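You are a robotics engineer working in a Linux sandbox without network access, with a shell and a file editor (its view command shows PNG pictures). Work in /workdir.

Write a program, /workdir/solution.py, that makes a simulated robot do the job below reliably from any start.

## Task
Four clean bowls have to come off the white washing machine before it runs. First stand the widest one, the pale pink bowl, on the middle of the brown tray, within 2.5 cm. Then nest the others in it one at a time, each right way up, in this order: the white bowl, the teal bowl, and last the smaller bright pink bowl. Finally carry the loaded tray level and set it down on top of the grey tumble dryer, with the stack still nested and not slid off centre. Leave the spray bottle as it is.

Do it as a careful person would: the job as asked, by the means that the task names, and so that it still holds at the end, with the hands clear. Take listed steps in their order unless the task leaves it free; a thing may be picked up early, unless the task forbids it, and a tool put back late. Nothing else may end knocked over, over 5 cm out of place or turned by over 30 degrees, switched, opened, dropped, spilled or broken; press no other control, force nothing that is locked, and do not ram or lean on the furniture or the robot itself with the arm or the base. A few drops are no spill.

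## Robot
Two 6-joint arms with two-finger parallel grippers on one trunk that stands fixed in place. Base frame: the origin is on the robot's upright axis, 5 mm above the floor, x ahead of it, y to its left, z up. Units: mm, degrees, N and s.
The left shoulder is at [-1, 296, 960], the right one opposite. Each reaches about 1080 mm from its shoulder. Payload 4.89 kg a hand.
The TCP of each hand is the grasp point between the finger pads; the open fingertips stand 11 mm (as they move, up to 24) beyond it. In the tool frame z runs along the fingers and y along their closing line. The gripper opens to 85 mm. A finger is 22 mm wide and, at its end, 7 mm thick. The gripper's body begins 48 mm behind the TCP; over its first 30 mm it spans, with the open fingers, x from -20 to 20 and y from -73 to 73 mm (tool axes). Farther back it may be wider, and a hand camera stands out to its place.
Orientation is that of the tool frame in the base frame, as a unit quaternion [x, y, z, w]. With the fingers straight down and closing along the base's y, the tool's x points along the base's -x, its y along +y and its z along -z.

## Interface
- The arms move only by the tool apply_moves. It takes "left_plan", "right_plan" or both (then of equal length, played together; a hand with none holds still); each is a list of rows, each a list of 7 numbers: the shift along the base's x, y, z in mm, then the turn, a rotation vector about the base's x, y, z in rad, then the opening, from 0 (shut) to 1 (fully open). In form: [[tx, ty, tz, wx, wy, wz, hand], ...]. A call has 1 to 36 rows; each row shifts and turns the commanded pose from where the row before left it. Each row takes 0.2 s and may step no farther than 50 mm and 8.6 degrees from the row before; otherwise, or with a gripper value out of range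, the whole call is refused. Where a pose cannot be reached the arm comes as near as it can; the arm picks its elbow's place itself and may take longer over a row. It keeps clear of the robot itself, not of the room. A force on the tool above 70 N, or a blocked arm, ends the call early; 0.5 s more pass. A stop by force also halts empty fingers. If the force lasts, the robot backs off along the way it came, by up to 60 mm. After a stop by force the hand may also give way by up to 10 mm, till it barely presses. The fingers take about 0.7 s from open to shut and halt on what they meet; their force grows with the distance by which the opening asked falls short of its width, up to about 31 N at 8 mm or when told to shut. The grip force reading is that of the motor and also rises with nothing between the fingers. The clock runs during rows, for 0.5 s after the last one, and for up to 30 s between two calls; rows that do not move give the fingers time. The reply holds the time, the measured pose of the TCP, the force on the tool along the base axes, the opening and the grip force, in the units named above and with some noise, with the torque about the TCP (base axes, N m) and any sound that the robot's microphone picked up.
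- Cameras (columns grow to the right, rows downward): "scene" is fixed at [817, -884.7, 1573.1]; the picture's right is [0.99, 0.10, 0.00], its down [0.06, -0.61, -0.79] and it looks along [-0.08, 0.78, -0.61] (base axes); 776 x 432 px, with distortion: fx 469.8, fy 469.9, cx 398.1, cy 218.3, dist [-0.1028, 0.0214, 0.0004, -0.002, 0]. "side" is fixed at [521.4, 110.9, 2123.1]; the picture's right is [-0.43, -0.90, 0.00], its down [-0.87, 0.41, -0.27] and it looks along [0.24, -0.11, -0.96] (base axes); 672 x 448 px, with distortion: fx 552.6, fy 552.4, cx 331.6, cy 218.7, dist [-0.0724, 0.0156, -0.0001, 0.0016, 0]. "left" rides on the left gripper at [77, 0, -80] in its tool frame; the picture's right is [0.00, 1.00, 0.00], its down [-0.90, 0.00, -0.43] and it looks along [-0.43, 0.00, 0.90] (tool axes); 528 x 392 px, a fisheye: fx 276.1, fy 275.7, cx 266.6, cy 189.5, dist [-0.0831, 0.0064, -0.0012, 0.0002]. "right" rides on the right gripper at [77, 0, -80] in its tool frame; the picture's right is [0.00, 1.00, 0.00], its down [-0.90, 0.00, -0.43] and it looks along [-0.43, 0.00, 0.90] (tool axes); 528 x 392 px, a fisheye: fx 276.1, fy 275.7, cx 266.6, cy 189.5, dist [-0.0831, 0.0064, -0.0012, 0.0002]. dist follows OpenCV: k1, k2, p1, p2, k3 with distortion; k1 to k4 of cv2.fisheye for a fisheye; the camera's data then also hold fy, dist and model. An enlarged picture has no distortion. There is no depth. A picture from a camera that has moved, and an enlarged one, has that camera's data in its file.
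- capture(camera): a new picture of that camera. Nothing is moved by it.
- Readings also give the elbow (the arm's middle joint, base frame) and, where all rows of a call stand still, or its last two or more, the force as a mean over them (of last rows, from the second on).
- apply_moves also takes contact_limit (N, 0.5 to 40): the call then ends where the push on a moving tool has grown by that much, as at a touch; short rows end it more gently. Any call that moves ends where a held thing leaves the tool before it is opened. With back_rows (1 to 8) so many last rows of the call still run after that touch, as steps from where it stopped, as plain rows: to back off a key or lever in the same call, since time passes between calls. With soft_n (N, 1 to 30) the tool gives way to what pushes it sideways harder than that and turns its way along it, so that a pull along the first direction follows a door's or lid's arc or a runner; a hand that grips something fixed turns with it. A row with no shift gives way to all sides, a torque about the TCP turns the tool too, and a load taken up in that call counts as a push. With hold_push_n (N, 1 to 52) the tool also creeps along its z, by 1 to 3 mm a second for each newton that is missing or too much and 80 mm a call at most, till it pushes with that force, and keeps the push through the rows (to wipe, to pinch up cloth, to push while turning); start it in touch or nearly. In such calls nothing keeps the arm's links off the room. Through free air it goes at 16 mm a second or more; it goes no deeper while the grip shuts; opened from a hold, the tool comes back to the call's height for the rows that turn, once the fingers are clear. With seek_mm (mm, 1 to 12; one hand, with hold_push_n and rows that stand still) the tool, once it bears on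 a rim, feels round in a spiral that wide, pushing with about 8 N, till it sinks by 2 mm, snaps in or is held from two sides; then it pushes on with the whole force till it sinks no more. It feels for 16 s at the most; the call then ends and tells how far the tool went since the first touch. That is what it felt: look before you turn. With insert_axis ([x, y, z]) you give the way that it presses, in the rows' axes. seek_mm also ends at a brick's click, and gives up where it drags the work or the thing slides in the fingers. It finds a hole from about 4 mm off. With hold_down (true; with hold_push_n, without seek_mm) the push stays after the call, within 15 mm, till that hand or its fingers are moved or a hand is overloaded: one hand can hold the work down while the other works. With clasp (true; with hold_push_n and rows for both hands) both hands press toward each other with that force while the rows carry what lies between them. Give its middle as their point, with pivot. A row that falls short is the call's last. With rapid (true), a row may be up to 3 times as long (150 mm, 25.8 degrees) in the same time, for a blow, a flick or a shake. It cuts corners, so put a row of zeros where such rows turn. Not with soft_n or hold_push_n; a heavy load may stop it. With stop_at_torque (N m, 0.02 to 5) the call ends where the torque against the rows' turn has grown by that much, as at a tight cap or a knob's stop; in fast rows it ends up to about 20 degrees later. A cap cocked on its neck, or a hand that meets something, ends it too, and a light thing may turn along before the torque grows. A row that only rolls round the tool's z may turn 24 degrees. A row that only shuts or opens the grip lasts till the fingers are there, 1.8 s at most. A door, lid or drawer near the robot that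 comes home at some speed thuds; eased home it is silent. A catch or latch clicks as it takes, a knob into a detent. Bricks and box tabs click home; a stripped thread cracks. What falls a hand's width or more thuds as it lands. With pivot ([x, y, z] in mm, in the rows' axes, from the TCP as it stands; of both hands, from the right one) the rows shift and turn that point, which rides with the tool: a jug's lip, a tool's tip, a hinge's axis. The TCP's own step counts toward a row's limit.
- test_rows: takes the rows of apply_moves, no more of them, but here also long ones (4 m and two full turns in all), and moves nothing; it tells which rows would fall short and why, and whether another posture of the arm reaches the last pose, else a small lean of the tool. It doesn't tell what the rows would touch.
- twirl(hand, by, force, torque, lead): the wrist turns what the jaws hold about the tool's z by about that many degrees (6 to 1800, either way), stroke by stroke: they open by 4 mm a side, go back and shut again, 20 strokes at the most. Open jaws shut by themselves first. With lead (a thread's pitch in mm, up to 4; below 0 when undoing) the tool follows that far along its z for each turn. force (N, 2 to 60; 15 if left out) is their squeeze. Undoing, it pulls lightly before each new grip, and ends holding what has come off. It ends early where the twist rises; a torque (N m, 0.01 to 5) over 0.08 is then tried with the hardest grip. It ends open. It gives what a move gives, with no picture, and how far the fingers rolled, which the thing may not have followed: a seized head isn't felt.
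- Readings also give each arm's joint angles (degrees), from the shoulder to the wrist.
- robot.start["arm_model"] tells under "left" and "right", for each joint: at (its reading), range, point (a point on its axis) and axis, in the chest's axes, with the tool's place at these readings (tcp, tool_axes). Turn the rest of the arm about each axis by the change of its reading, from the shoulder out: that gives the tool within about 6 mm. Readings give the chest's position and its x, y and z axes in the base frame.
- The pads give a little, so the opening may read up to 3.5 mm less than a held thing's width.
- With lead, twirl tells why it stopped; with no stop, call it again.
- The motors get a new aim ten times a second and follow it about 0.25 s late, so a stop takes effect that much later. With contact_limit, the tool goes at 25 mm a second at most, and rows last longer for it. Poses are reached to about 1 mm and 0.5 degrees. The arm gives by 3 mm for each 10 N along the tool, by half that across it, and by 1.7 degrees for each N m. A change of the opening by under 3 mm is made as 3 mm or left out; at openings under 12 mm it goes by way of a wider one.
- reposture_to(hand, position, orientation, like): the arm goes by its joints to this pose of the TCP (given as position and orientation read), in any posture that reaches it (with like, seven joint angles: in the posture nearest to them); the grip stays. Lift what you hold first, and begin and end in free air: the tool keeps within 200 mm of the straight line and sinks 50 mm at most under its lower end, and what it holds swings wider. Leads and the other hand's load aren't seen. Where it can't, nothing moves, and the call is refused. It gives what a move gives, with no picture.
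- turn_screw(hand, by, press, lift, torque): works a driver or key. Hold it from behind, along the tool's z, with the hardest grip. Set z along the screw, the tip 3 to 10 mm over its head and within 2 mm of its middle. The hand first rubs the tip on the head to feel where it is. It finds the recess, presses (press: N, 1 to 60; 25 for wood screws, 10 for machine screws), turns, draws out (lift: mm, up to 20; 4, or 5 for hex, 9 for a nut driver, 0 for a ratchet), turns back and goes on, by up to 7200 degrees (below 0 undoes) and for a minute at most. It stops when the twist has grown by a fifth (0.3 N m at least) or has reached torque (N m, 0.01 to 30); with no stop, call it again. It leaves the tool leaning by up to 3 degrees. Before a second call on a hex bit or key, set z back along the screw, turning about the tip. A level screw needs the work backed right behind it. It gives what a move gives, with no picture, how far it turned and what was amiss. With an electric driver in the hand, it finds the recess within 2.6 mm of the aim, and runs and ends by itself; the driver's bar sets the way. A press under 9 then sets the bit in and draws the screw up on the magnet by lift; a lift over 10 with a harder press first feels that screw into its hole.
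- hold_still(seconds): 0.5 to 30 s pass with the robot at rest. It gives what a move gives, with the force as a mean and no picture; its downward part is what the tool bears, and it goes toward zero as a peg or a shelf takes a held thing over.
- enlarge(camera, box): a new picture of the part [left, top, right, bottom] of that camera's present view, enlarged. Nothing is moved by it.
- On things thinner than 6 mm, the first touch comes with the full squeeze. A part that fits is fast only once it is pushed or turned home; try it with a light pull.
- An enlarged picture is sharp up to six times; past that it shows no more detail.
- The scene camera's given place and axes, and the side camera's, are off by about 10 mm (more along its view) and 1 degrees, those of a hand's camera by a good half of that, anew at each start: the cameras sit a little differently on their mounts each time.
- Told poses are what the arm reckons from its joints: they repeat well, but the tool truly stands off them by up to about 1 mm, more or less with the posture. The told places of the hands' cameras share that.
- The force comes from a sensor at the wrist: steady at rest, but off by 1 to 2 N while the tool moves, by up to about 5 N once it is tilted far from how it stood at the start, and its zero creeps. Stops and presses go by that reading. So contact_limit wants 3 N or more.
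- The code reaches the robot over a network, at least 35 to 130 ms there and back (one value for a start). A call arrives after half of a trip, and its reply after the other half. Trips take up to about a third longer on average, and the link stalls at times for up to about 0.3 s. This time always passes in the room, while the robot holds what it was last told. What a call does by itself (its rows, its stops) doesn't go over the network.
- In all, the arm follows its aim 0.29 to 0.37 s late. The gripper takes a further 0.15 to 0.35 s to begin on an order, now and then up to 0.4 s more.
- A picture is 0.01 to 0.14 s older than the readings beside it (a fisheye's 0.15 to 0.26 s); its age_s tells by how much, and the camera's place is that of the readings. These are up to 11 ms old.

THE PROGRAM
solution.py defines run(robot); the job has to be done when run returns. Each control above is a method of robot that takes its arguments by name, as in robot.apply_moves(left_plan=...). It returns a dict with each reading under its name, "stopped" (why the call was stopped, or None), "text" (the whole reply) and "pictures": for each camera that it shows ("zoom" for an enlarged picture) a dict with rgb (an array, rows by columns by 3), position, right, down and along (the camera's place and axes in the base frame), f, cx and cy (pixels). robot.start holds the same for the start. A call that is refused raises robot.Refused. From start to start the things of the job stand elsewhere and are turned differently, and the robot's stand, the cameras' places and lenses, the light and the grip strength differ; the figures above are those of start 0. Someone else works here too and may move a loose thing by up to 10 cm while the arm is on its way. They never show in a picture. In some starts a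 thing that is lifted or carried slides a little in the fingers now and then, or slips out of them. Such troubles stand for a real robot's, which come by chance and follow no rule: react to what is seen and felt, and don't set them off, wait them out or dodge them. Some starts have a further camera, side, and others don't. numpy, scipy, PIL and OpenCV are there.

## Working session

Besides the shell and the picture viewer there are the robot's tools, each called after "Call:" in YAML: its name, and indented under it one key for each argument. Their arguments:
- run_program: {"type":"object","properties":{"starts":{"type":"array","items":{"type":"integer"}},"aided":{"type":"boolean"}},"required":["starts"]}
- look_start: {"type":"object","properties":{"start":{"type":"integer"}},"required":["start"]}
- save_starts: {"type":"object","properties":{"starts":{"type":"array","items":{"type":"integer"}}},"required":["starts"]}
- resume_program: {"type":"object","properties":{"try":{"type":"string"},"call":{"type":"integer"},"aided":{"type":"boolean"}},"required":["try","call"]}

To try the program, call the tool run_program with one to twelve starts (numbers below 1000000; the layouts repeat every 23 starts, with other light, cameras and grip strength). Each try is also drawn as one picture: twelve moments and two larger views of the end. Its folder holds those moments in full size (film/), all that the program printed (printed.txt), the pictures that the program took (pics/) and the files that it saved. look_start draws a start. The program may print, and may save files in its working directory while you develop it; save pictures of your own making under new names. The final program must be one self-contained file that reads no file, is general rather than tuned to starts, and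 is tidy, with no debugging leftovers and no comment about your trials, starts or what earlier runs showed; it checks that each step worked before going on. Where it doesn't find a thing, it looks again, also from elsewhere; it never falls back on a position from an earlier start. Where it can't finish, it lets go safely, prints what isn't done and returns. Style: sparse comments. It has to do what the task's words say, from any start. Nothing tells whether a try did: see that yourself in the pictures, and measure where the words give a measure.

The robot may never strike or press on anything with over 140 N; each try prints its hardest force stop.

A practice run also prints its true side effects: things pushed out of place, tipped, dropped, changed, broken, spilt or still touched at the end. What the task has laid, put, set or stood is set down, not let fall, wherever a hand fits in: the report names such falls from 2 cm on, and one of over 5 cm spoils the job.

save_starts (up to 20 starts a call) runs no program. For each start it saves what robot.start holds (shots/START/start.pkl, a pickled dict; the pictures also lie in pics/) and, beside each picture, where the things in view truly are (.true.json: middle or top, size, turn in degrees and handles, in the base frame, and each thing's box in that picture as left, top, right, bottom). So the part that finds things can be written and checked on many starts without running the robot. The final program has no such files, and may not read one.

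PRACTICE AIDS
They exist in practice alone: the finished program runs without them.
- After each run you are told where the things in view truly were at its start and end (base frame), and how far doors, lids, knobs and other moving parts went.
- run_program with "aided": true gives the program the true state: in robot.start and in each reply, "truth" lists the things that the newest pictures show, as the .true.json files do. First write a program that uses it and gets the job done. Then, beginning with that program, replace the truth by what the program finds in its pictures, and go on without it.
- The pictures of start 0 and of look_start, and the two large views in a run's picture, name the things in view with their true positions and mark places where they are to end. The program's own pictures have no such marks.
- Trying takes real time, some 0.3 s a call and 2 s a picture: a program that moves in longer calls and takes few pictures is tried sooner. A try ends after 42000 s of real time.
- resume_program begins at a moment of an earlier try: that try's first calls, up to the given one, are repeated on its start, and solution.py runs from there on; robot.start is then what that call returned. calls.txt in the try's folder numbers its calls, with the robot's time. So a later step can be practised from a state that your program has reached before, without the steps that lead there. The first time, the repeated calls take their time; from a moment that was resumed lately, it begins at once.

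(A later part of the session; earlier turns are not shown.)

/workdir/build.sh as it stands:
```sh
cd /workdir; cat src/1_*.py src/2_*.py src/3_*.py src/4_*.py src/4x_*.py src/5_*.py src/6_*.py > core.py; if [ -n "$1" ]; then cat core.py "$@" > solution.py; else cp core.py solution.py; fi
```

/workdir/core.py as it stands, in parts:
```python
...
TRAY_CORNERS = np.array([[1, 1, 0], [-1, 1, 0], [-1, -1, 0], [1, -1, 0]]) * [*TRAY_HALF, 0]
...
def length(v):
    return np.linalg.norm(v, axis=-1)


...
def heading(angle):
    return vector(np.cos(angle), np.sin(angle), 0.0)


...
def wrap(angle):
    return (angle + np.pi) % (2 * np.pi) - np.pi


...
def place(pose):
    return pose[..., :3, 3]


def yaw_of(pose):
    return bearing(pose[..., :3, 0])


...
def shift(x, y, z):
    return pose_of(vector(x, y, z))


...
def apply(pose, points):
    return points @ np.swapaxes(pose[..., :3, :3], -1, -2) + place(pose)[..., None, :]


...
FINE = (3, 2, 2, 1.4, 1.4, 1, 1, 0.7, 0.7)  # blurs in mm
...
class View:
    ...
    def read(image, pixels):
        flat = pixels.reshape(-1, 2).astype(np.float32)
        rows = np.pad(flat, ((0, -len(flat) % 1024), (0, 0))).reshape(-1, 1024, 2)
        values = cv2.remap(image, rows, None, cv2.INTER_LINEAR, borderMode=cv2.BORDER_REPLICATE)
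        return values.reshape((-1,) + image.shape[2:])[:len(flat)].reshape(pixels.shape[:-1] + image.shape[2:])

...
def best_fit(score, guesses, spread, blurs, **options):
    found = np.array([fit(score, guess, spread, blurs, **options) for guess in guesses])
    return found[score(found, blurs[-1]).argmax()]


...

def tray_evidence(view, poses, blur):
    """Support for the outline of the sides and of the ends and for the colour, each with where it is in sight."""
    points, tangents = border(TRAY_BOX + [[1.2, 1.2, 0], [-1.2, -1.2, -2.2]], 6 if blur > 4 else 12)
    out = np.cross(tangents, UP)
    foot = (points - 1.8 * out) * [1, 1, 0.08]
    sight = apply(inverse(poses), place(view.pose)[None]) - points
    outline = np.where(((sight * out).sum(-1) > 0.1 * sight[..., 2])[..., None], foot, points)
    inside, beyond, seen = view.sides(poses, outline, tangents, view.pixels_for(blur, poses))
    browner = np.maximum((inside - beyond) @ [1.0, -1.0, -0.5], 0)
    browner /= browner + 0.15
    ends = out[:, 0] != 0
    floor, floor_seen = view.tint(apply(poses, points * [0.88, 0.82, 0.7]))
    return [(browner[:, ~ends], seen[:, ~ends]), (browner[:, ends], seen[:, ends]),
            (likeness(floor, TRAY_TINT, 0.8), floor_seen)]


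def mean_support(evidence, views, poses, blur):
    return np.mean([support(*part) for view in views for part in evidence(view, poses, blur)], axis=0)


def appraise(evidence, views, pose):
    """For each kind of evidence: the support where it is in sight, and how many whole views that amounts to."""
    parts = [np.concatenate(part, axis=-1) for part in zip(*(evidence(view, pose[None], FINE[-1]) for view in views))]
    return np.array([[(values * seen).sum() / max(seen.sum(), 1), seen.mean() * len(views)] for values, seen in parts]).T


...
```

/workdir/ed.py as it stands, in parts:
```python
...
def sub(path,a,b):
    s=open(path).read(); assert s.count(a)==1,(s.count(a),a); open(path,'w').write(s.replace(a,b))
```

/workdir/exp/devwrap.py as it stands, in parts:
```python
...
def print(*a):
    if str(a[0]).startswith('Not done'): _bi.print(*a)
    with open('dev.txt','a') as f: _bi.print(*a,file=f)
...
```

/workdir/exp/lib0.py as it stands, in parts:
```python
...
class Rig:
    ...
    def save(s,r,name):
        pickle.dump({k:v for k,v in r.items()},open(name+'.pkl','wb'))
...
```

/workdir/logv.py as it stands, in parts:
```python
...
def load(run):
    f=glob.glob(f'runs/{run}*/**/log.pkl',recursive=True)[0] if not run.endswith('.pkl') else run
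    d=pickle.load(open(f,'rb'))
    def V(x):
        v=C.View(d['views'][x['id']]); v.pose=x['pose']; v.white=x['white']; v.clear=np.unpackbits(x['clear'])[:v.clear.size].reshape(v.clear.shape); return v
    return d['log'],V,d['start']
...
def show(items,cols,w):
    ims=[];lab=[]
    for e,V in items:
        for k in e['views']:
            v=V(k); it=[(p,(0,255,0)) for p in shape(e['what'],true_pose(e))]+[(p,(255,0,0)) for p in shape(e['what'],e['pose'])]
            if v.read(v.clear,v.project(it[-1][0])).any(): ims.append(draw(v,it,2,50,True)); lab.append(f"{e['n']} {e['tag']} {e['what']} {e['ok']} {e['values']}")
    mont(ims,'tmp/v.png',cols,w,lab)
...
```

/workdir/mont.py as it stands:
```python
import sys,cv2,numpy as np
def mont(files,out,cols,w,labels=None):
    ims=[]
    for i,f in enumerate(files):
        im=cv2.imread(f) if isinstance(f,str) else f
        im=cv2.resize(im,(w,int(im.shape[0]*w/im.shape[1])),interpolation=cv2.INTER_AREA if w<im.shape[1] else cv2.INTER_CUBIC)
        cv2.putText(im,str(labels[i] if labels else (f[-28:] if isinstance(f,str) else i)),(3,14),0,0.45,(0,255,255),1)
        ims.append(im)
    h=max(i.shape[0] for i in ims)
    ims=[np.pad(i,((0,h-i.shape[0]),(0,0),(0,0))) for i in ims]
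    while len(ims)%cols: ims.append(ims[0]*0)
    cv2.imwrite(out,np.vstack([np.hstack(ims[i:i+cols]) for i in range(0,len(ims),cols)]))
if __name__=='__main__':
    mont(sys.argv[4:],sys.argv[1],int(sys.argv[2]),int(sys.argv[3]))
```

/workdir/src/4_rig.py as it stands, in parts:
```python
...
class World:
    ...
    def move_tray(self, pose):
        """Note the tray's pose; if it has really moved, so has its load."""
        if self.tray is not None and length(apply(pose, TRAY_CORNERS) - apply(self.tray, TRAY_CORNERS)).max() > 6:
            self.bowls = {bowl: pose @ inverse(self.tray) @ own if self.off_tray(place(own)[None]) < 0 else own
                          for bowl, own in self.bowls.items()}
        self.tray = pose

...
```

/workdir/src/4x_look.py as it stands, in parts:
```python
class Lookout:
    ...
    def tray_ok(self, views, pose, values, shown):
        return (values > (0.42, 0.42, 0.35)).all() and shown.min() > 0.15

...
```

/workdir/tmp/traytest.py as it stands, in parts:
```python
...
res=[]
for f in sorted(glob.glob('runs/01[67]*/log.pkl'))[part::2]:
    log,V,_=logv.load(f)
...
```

View /workdir/tmp/v.png

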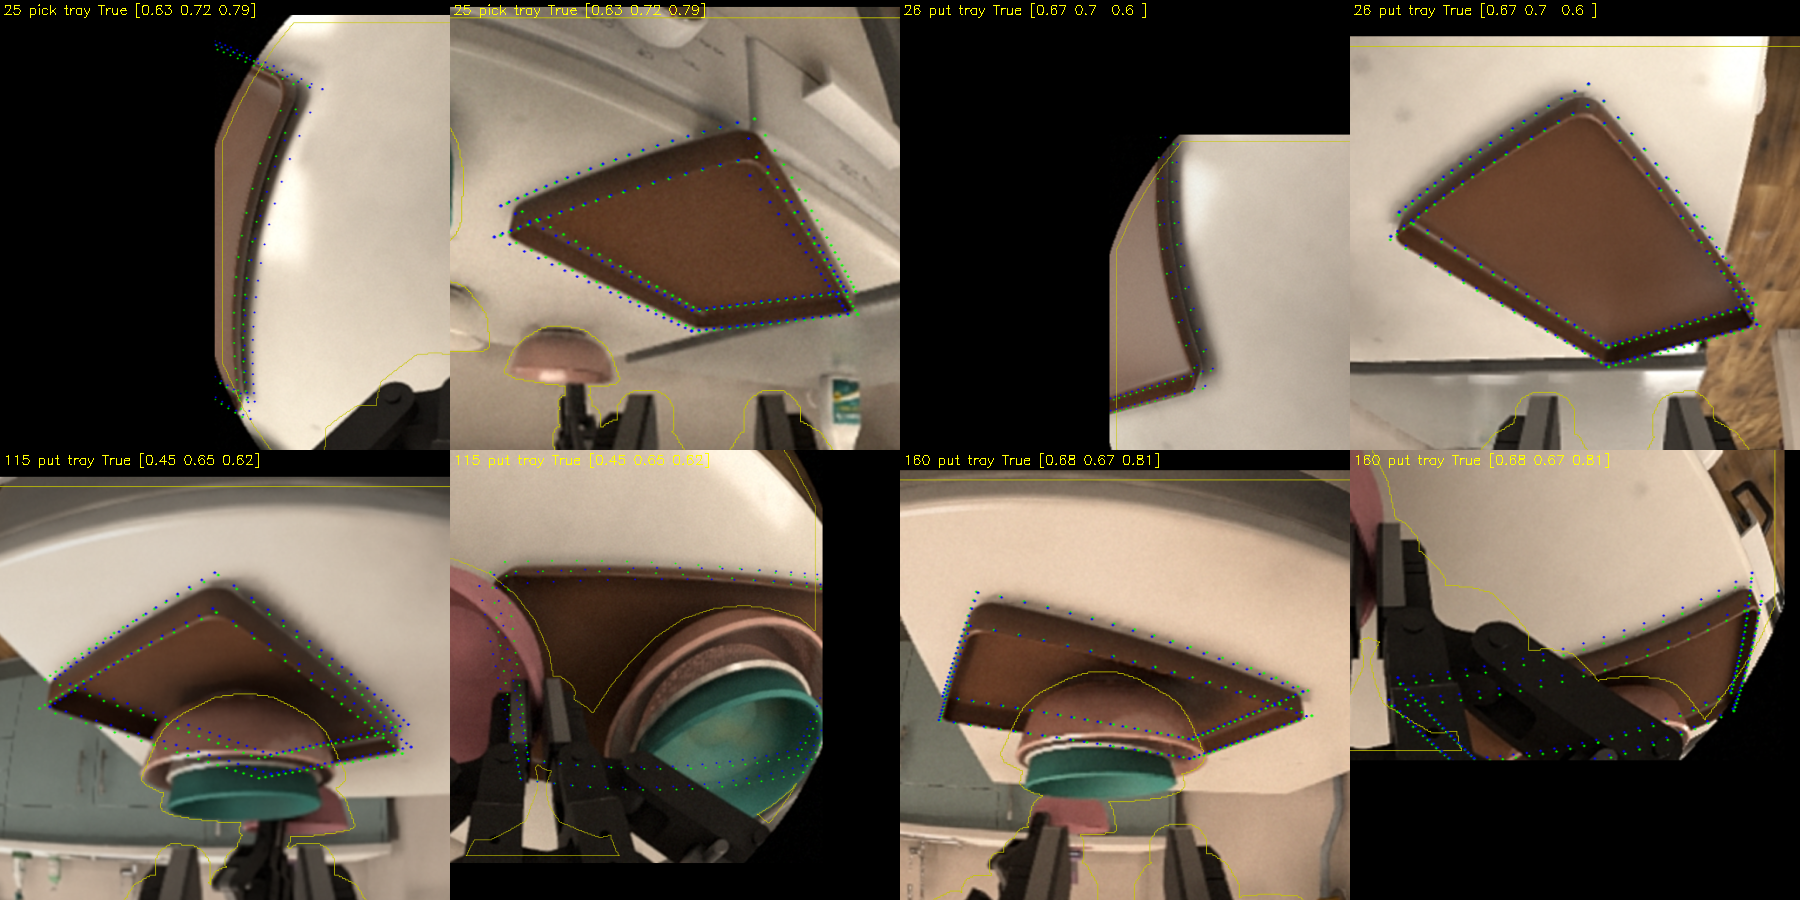

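```bash
cd /workdir && cat > tmp/traytune.py <<'EOF'
import sys,glob,numpy as np,importlib
sys.path.insert(0,'.')
import core as C, logv, inspect
from functools import partial
src=inspect.getsource(C.tray_evidence)
def variant(w,t,extra=''):
    g=dict(vars(C)); s=src.replace('[1.0, -1.0, -0.5]',str(w)).replace('browner + 0.15','browner + %s'%t+extra); exec(s,g); return g['tray_evidence']
VAR=eval(sys.argv[1]); part=int(sys.argv[2])
EV=[variant(*v) for v in VAR]
rng=np.random.default_rng(1)
res=[]
for f in sorted(glob.glob('runs/01[67]*/log.pkl'))[part::2]:
    log,V,_=logv.load(f)
    seen=set()
    for e in log:
        if e['what']!='tray' or e['n'] in seen: continue
        seen.add(e['n'])
        if e['tag']=='survey': continue
        views=[V(k) for k in e['views']]
        true=e['true'].copy(); true[2,3]-=1
        g=C.shift(*(3*C.heading(rng.uniform(0,7))))@true
        row=[]
        for ev in EV:
            p=C.best_fit(partial(C.mean_support,ev,views),[g]*2,(10,10,0,0,0,4),(8,6,4)+C.FINE)
            v,s=C.appraise(ev,views,p)
            w=C.appraise(ev,views,C.best_fit(partial(C.mean_support,ev,views),[C.shift(*(70*C.heading(rng.uniform(0,7))))@true],(5,5,0,0,0,2),C.FINE[2:]))[0]
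            row.append((C.length(C.apply(p,C.TRAY_CORNERS)-C.apply(true,C.TRAY_CORNERS)).max(),v[:2].min(),w[:2].min()))
        res.append(row)
np.save(f'tmp/tt{part}.npy',res)
EOF
cat > tmp/tt.sh <<'EOF'
python tmp/traytune.py "$1" 0 & python tmp/traytune.py "$1" 1; wait
python - "$1" <<'EOP'
import numpy as np,sys
np.set_printoptions(precision=2,suppress=True,linewidth=170)
r=np.vstack([np.load(f'tmp/tt{i}.npy') for i in (0,1)]); print(len(r))
for i,v in enumerate(eval(sys.argv[1])): print(v,'err',np.percentile(r[:,i,0],[50,90,97,99,100]),'q',np.percentile(r[:,i,1],[0,1,5,50]),'wrong',np.percentile(r[:,i,2],[90,97,99]))
EOP
EOF
time sh tmp/tt.sh "[([1,-1,-.5],.15),([1,-1,-.2],.15),([1,-1,-.5],.35),([1,-1,-.25],.25),([2,-1,-.25],.25),([1,-1,0],.1)]"
```

```text
420
([1, -1, -0.5], 0.15) err [ 2.13  3.9   6.17  9.67 11.27] q [0.3  0.5  0.58 0.73] wrong [0.14 0.23 0.31]
([1, -1, -0.2], 0.15) err [ 2.07  3.69  6.21  9.31 11.38] q [0.29 0.43 0.49 0.65] wrong [0.09 0.13 0.15]
([1, -1, -0.5], 0.35) err [ 2.11  3.72  5.65  9.3  11.26] q [0.22 0.34 0.41 0.55] wrong [0.07 0.12 0.16]
([1, -1, -0.25], 0.25) err [ 2.1   3.68  6.1   9.29 11.26] q [0.22 0.35 0.4  0.55] wrong [0.07 0.11 0.14]
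([2, -1, -0.25], 0.25) err [ 2.1   3.69  6.16  8.99 11.51] q [0.26 0.36 0.46 0.62] wrong [0.09 0.13 0.15]
([1, -1, 0], 0.1) err [ 2.09  3.8   6.34  9.83 12.02] q [0.29 0.38 0.47 0.64] wrong [0.1  0.14 0.19]
real	4m32.781s
user	8m58.952s
sys	0m0.736s
```

```bash
cd /workdir && python - <<'EOF'
s=open('tmp/traytune.py').read()
s=s.replace("def variant(w,t,extra=''):","def variant(w,t,u,extra=''):").replace("for ev in EV:\n","for ev,vv in zip(EV,VAR):\n            C.UNSEEN=vv[2]\n")
open('tmp/traytune.py','w').write(s)
EOF
time sh tmp/tt.sh "[([1,-1,-.2],.15,.42),([1,-1,-.2],.15,.55),([1,-1,-.2],.15,.68)]"
```

```text
420
([1, -1, -0.2], 0.15, 0.42) err [ 2.06  3.68  6.31  9.43 11.38] q [0.28 0.43 0.49 0.65] wrong [0.1  0.14 0.17]
([1, -1, -0.2], 0.15, 0.55) err [ 2.03  3.76  6.4   9.4  11.36] q [0.28 0.43 0.49 0.65] wrong [0.1  0.15 0.17]
([1, -1, -0.2], 0.15, 0.68) err [ 2.03  3.67  6.25  9.18 11.22] q [0.27 0.43 0.49 0.65] wrong [0.09 0.13 0.21]
real	2m23.447s
user	4m41.707s
sys	0m0.695s
```

```bash
cd /workdir && python - <<'EOF'
import logv,core as C,numpy as np
from functools import partial
log,V,_=logv.load('017_start19')
for e in log:
    if e['what']=='tray' and e['n']<70:
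        views=[V(k) for k in e['views']]
        print(e['n'],e['tag'],e['err'],'%.1f'%(C.wrap(2*(C.yaw_of(e['pose'])-C.yaw_of(e['true'])))/2/C.DEG),C.mean_support(C.tray_evidence,views,np.array([e['pose'],e['true']]),0.7))
        for v in views[-2:]:
            p=C.best_fit(partial(C.mean_support,C.tray_evidence,[v]),[e['true']]*3,(4,4,0,0,0,2),C.FINE)
            print('    ',C.place(p-e['true']),'%.1f'%(C.wrap(C.yaw_of(p)-C.yaw_of(e['true']))/C.DEG),C.appraise(C.tray_evidence,[v],p).ravel())
e=[e for e in log if e['what']=='tray' and e['n']==25][0]
logv.show([(e,V)],2,800)
EOF
```

```text
12 survey [ 0.52  0.53 -2.  ] -0.1 [0.75 0.74]
     [-0.05 -0.29  0.  ] -0.5 [0.81 0.84 0.89 0.5  0.88 0.73]
     [ 0.91 -0.68  0.  ] -0.2 [0.85 0.79 0.94 1.   1.   1.  ]
25 pick [ 7.72  5.61 -2.  ] -0.1 [0.59 0.52]
     [9.55 3.66 0.  ] 0.1 [0.6  0.57 0.81 0.5  0.17 0.31]
     [0.57 0.03 0.  ] -0.3 [0.74 0.77 0.84 1.   1.   1.  ]
32 put [ 7.4   5.55 -2.  ] 0.1 [0.57 0.52]
     [8.14 5.62 0.  ] -0.2 [0.62 0.5  0.87 0.5  0.08 0.08]
     [0.59 0.27 0.  ] -0.4 [0.74 0.76 0.85 1.   1.   1.  ]
36 put [ 0.28  0.08 -2.  ] 0.2 [0.58 0.62]
     [-0.59 -1.39  0.  ] 0.4 [0.67 0.74 0.51 0.42 0.54 0.75]
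     [ 0.35 -0.63  0.  ] -0.1 [0.81 0.78 0.76 1.   1.   1.  ]
41 put [-1.13  2.92 -2.  ] -0.1 [0.56 0.57]
     [-1.31 -0.06  0.  ] -0.1 [0.71 0.73 0.8  0.46 0.5  0.46]
     [ 0.4  -0.12  0.  ] -0.2 [0.82 0.79 0.72 0.88 0.54 0.69]
48 seek [-0.47  2.09 -2.  ] -0.1 [0.55 0.57]
     [-1.36 -0.53  0.  ] -0.9 [0.66 0.77 0.79 0.54 0.58 0.54]
     [ 0.58 -0.12  0.  ] -0.3 [0.83 0.77 0.74 0.79 0.5  0.56]
53 pick [ 0.4  2.9 -2. ] 0.2 [0.45 0.46]
     [9.33 4.28 0.  ] 0.4 [0.58 0.63 0.59 0.29 0.17 0.21]
     [0.71 0.38 0.  ] -0.2 [0.84 0.78 0.86 0.79 0.5  0.56]
60 put [ 0.2   3.35 -2.  ] 0.1 [0.46 0.46]
     [9.04 1.69 0.  ] 1.6 [0.54 0.56 0.64 0.29 0.12 0.17]
     [0.7 0.5 0. ] -0.2 [0.83 0.78 0.86 0.79 0.5  0.56]
64 put [ 0.66 -0.19 -2.  ] 0.4 [0.45 0.5 ]
     [ 1.81 -0.3   0.  ] 0.2 [0.64 0.77 0.35 0.25 0.46 0.31]
     [0.8  0.05 0.  ] -0.3 [0.84 0.78 0.82 0.79 0.5  0.56]
```

View /workdir/tmp/v.png

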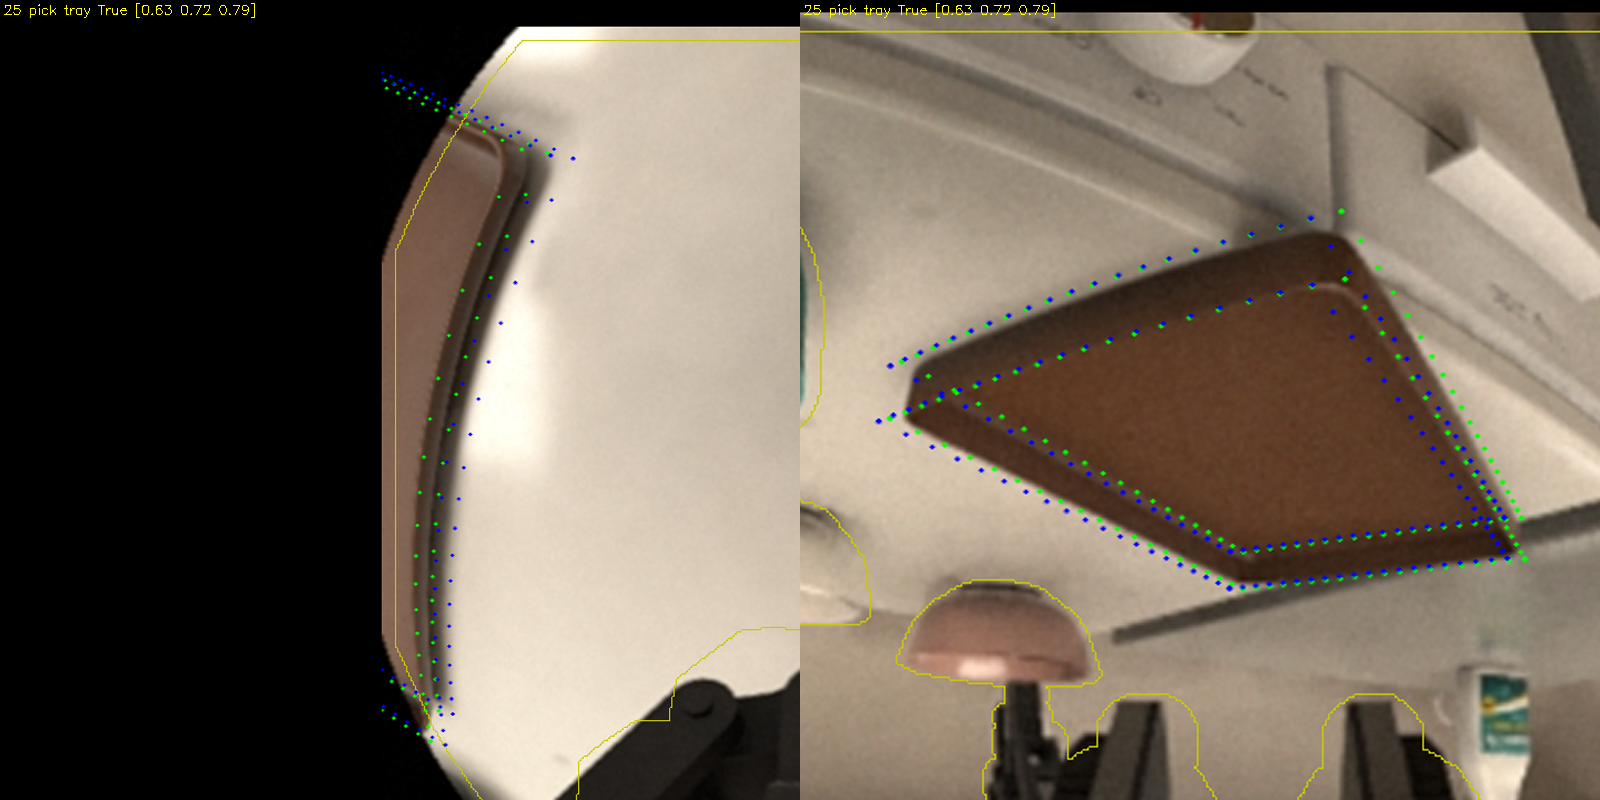

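```bash
cd /workdir && python - <<'EOF'
from ed import *
sub('src/3_vision.py','[1.0, -1.0, -0.5]','[1.0, -1.0, -0.2]')
sub('src/4x_look.py','(0.42, 0.42, 0.35)','(0.38, 0.38, 0.35)')
sub('src/4_rig.py','apply(self.tray, TRAY_CORNERS)).max() > 6:','apply(self.tray, TRAY_CORNERS)).max() > 12:')
EOF
sh build.sh; for m in same moved; do python tmp/traytest.py $m 0 > tmp/a0.txt & python tmp/traytest.py $m 1 > tmp/a1.txt; wait; cat tmp/a0.txt tmp/a1.txt | awk '$5>12 || $4=="False" || $3=="ok"'; done; sh build.sh exp/devwrap.py; python -c "
print([(s,s%23) for s in (104,106,108,109,112,97,98,111,110,107,92,115+13)])"
```

```text
016_start18 30 put True 17.1 d 2 [0.4  0.48 0.71 1.62 1.5  1.58]
016_start3 115 put False 2.9 d 2 [0.23 0.16 0.72 1.17 0.71 0.92]
016_start6 81 put False 2.2 d 2 [0.35 0.2  0.58 1.25 0.83 0.94]
016_start6 134 take_tray False 2.2 d 2 [0.35 0.21 0.61 1.25 1.08 1.  ]
017_start19 64 put False 3.3 d 2 [0.61 0.39 0.62 1.   1.   0.83]
017_start19 174 take_tray False 2.2 d 2 [0.55 0.46 0.54 1.   0.71 0.77]
same 78 ok 0.9358974358974359 [ 2.75  5.67 11.82 17.09]
016_start4 143 put False 2.6 d 2 [0.58 0.33 0.85 1.25 0.92 0.98]
016_start4 150 seek False 3.3 d 2 [0.63 0.34 0.85 1.25 0.92 0.96]
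same 77 ok 0.974025974025974 [ 2.46  4.69 11.06 11.27]
016_start13 134 take_tray True 12.3 d 88 [0.33 0.59 0.7  0.83 1.   0.73]
016_start18 30 put False 94.5 d 86 [0.26 0.25 0.7  1.71 1.46 1.62]
016_start18 35 put False 110.9 d 84 [0.23 0.37 0.56 1.38 1.62 1.6 ]
016_start3 82 put False 60.6 d 59 [0.22 0.14 0.8  0.62 1.   0.42]
016_start3 115 put False 147.4 d 88 [0.27 0.17 0.71 0.96 0.58 0.79]
016_start3 121 put False 83.9 d 51 [0.39 0.24 0.65 1.12 1.5  1.12]
016_start6 75 pick False 115.5 d 92 [0.28 0.19 0.59 1.83 0.75 1.02]
016_start6 85 put False 110.5 d 88 [0.54 0.2  0.66 0.62 0.54 0.5 ]
016_start6 114 put False 41.6 d 38 [0.51 0.16 0.57 0.75 1.33 0.98]
016_start6 134 take_tray False 117.8 d 89 [0.31 0.22 0.72 0.83 1.   0.79]
016_start6 147 seek True 15.9 d 83 [0.34 0.35 0.87 1.42 1.58 1.44]
017_start15 147 take_tray True 44.3 d 60 [0.3  0.46 0.61 0.29 0.88 0.73]
017_start8 88 pick False 108.4 d 77 [0.53 0.3  0.54 0.96 1.21 0.81]
moved 78 ok 0.8717948717948718 [ 3.15  7.49 25.25 44.31]
016_start22 95 pick False 101.6 d 100 [0.45 0.27 0.16 0.75 0.75 0.54]
016_start4 41 seek True 18.7 d 59 [0.57 0.41 0.72 1.17 0.75 0.88]
016_start4 75 pick False 152.3 d 88 [0.37 0.3  0.59 0.75 1.29 1.17]
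016_start4 81 put False 79.4 d 51 [0.33 0.29 0.65 0.79 1.04 0.65]
moved 72 ok 0.9583333333333334 [ 2.52  4.81 13.67 18.74]
[(104, 12), (106, 14), (108, 16), (109, 17), (112, 20), (97, 5), (98, 6), (111, 19), (110, 18), (107, 15), (92, 0), (128, 13)]
```

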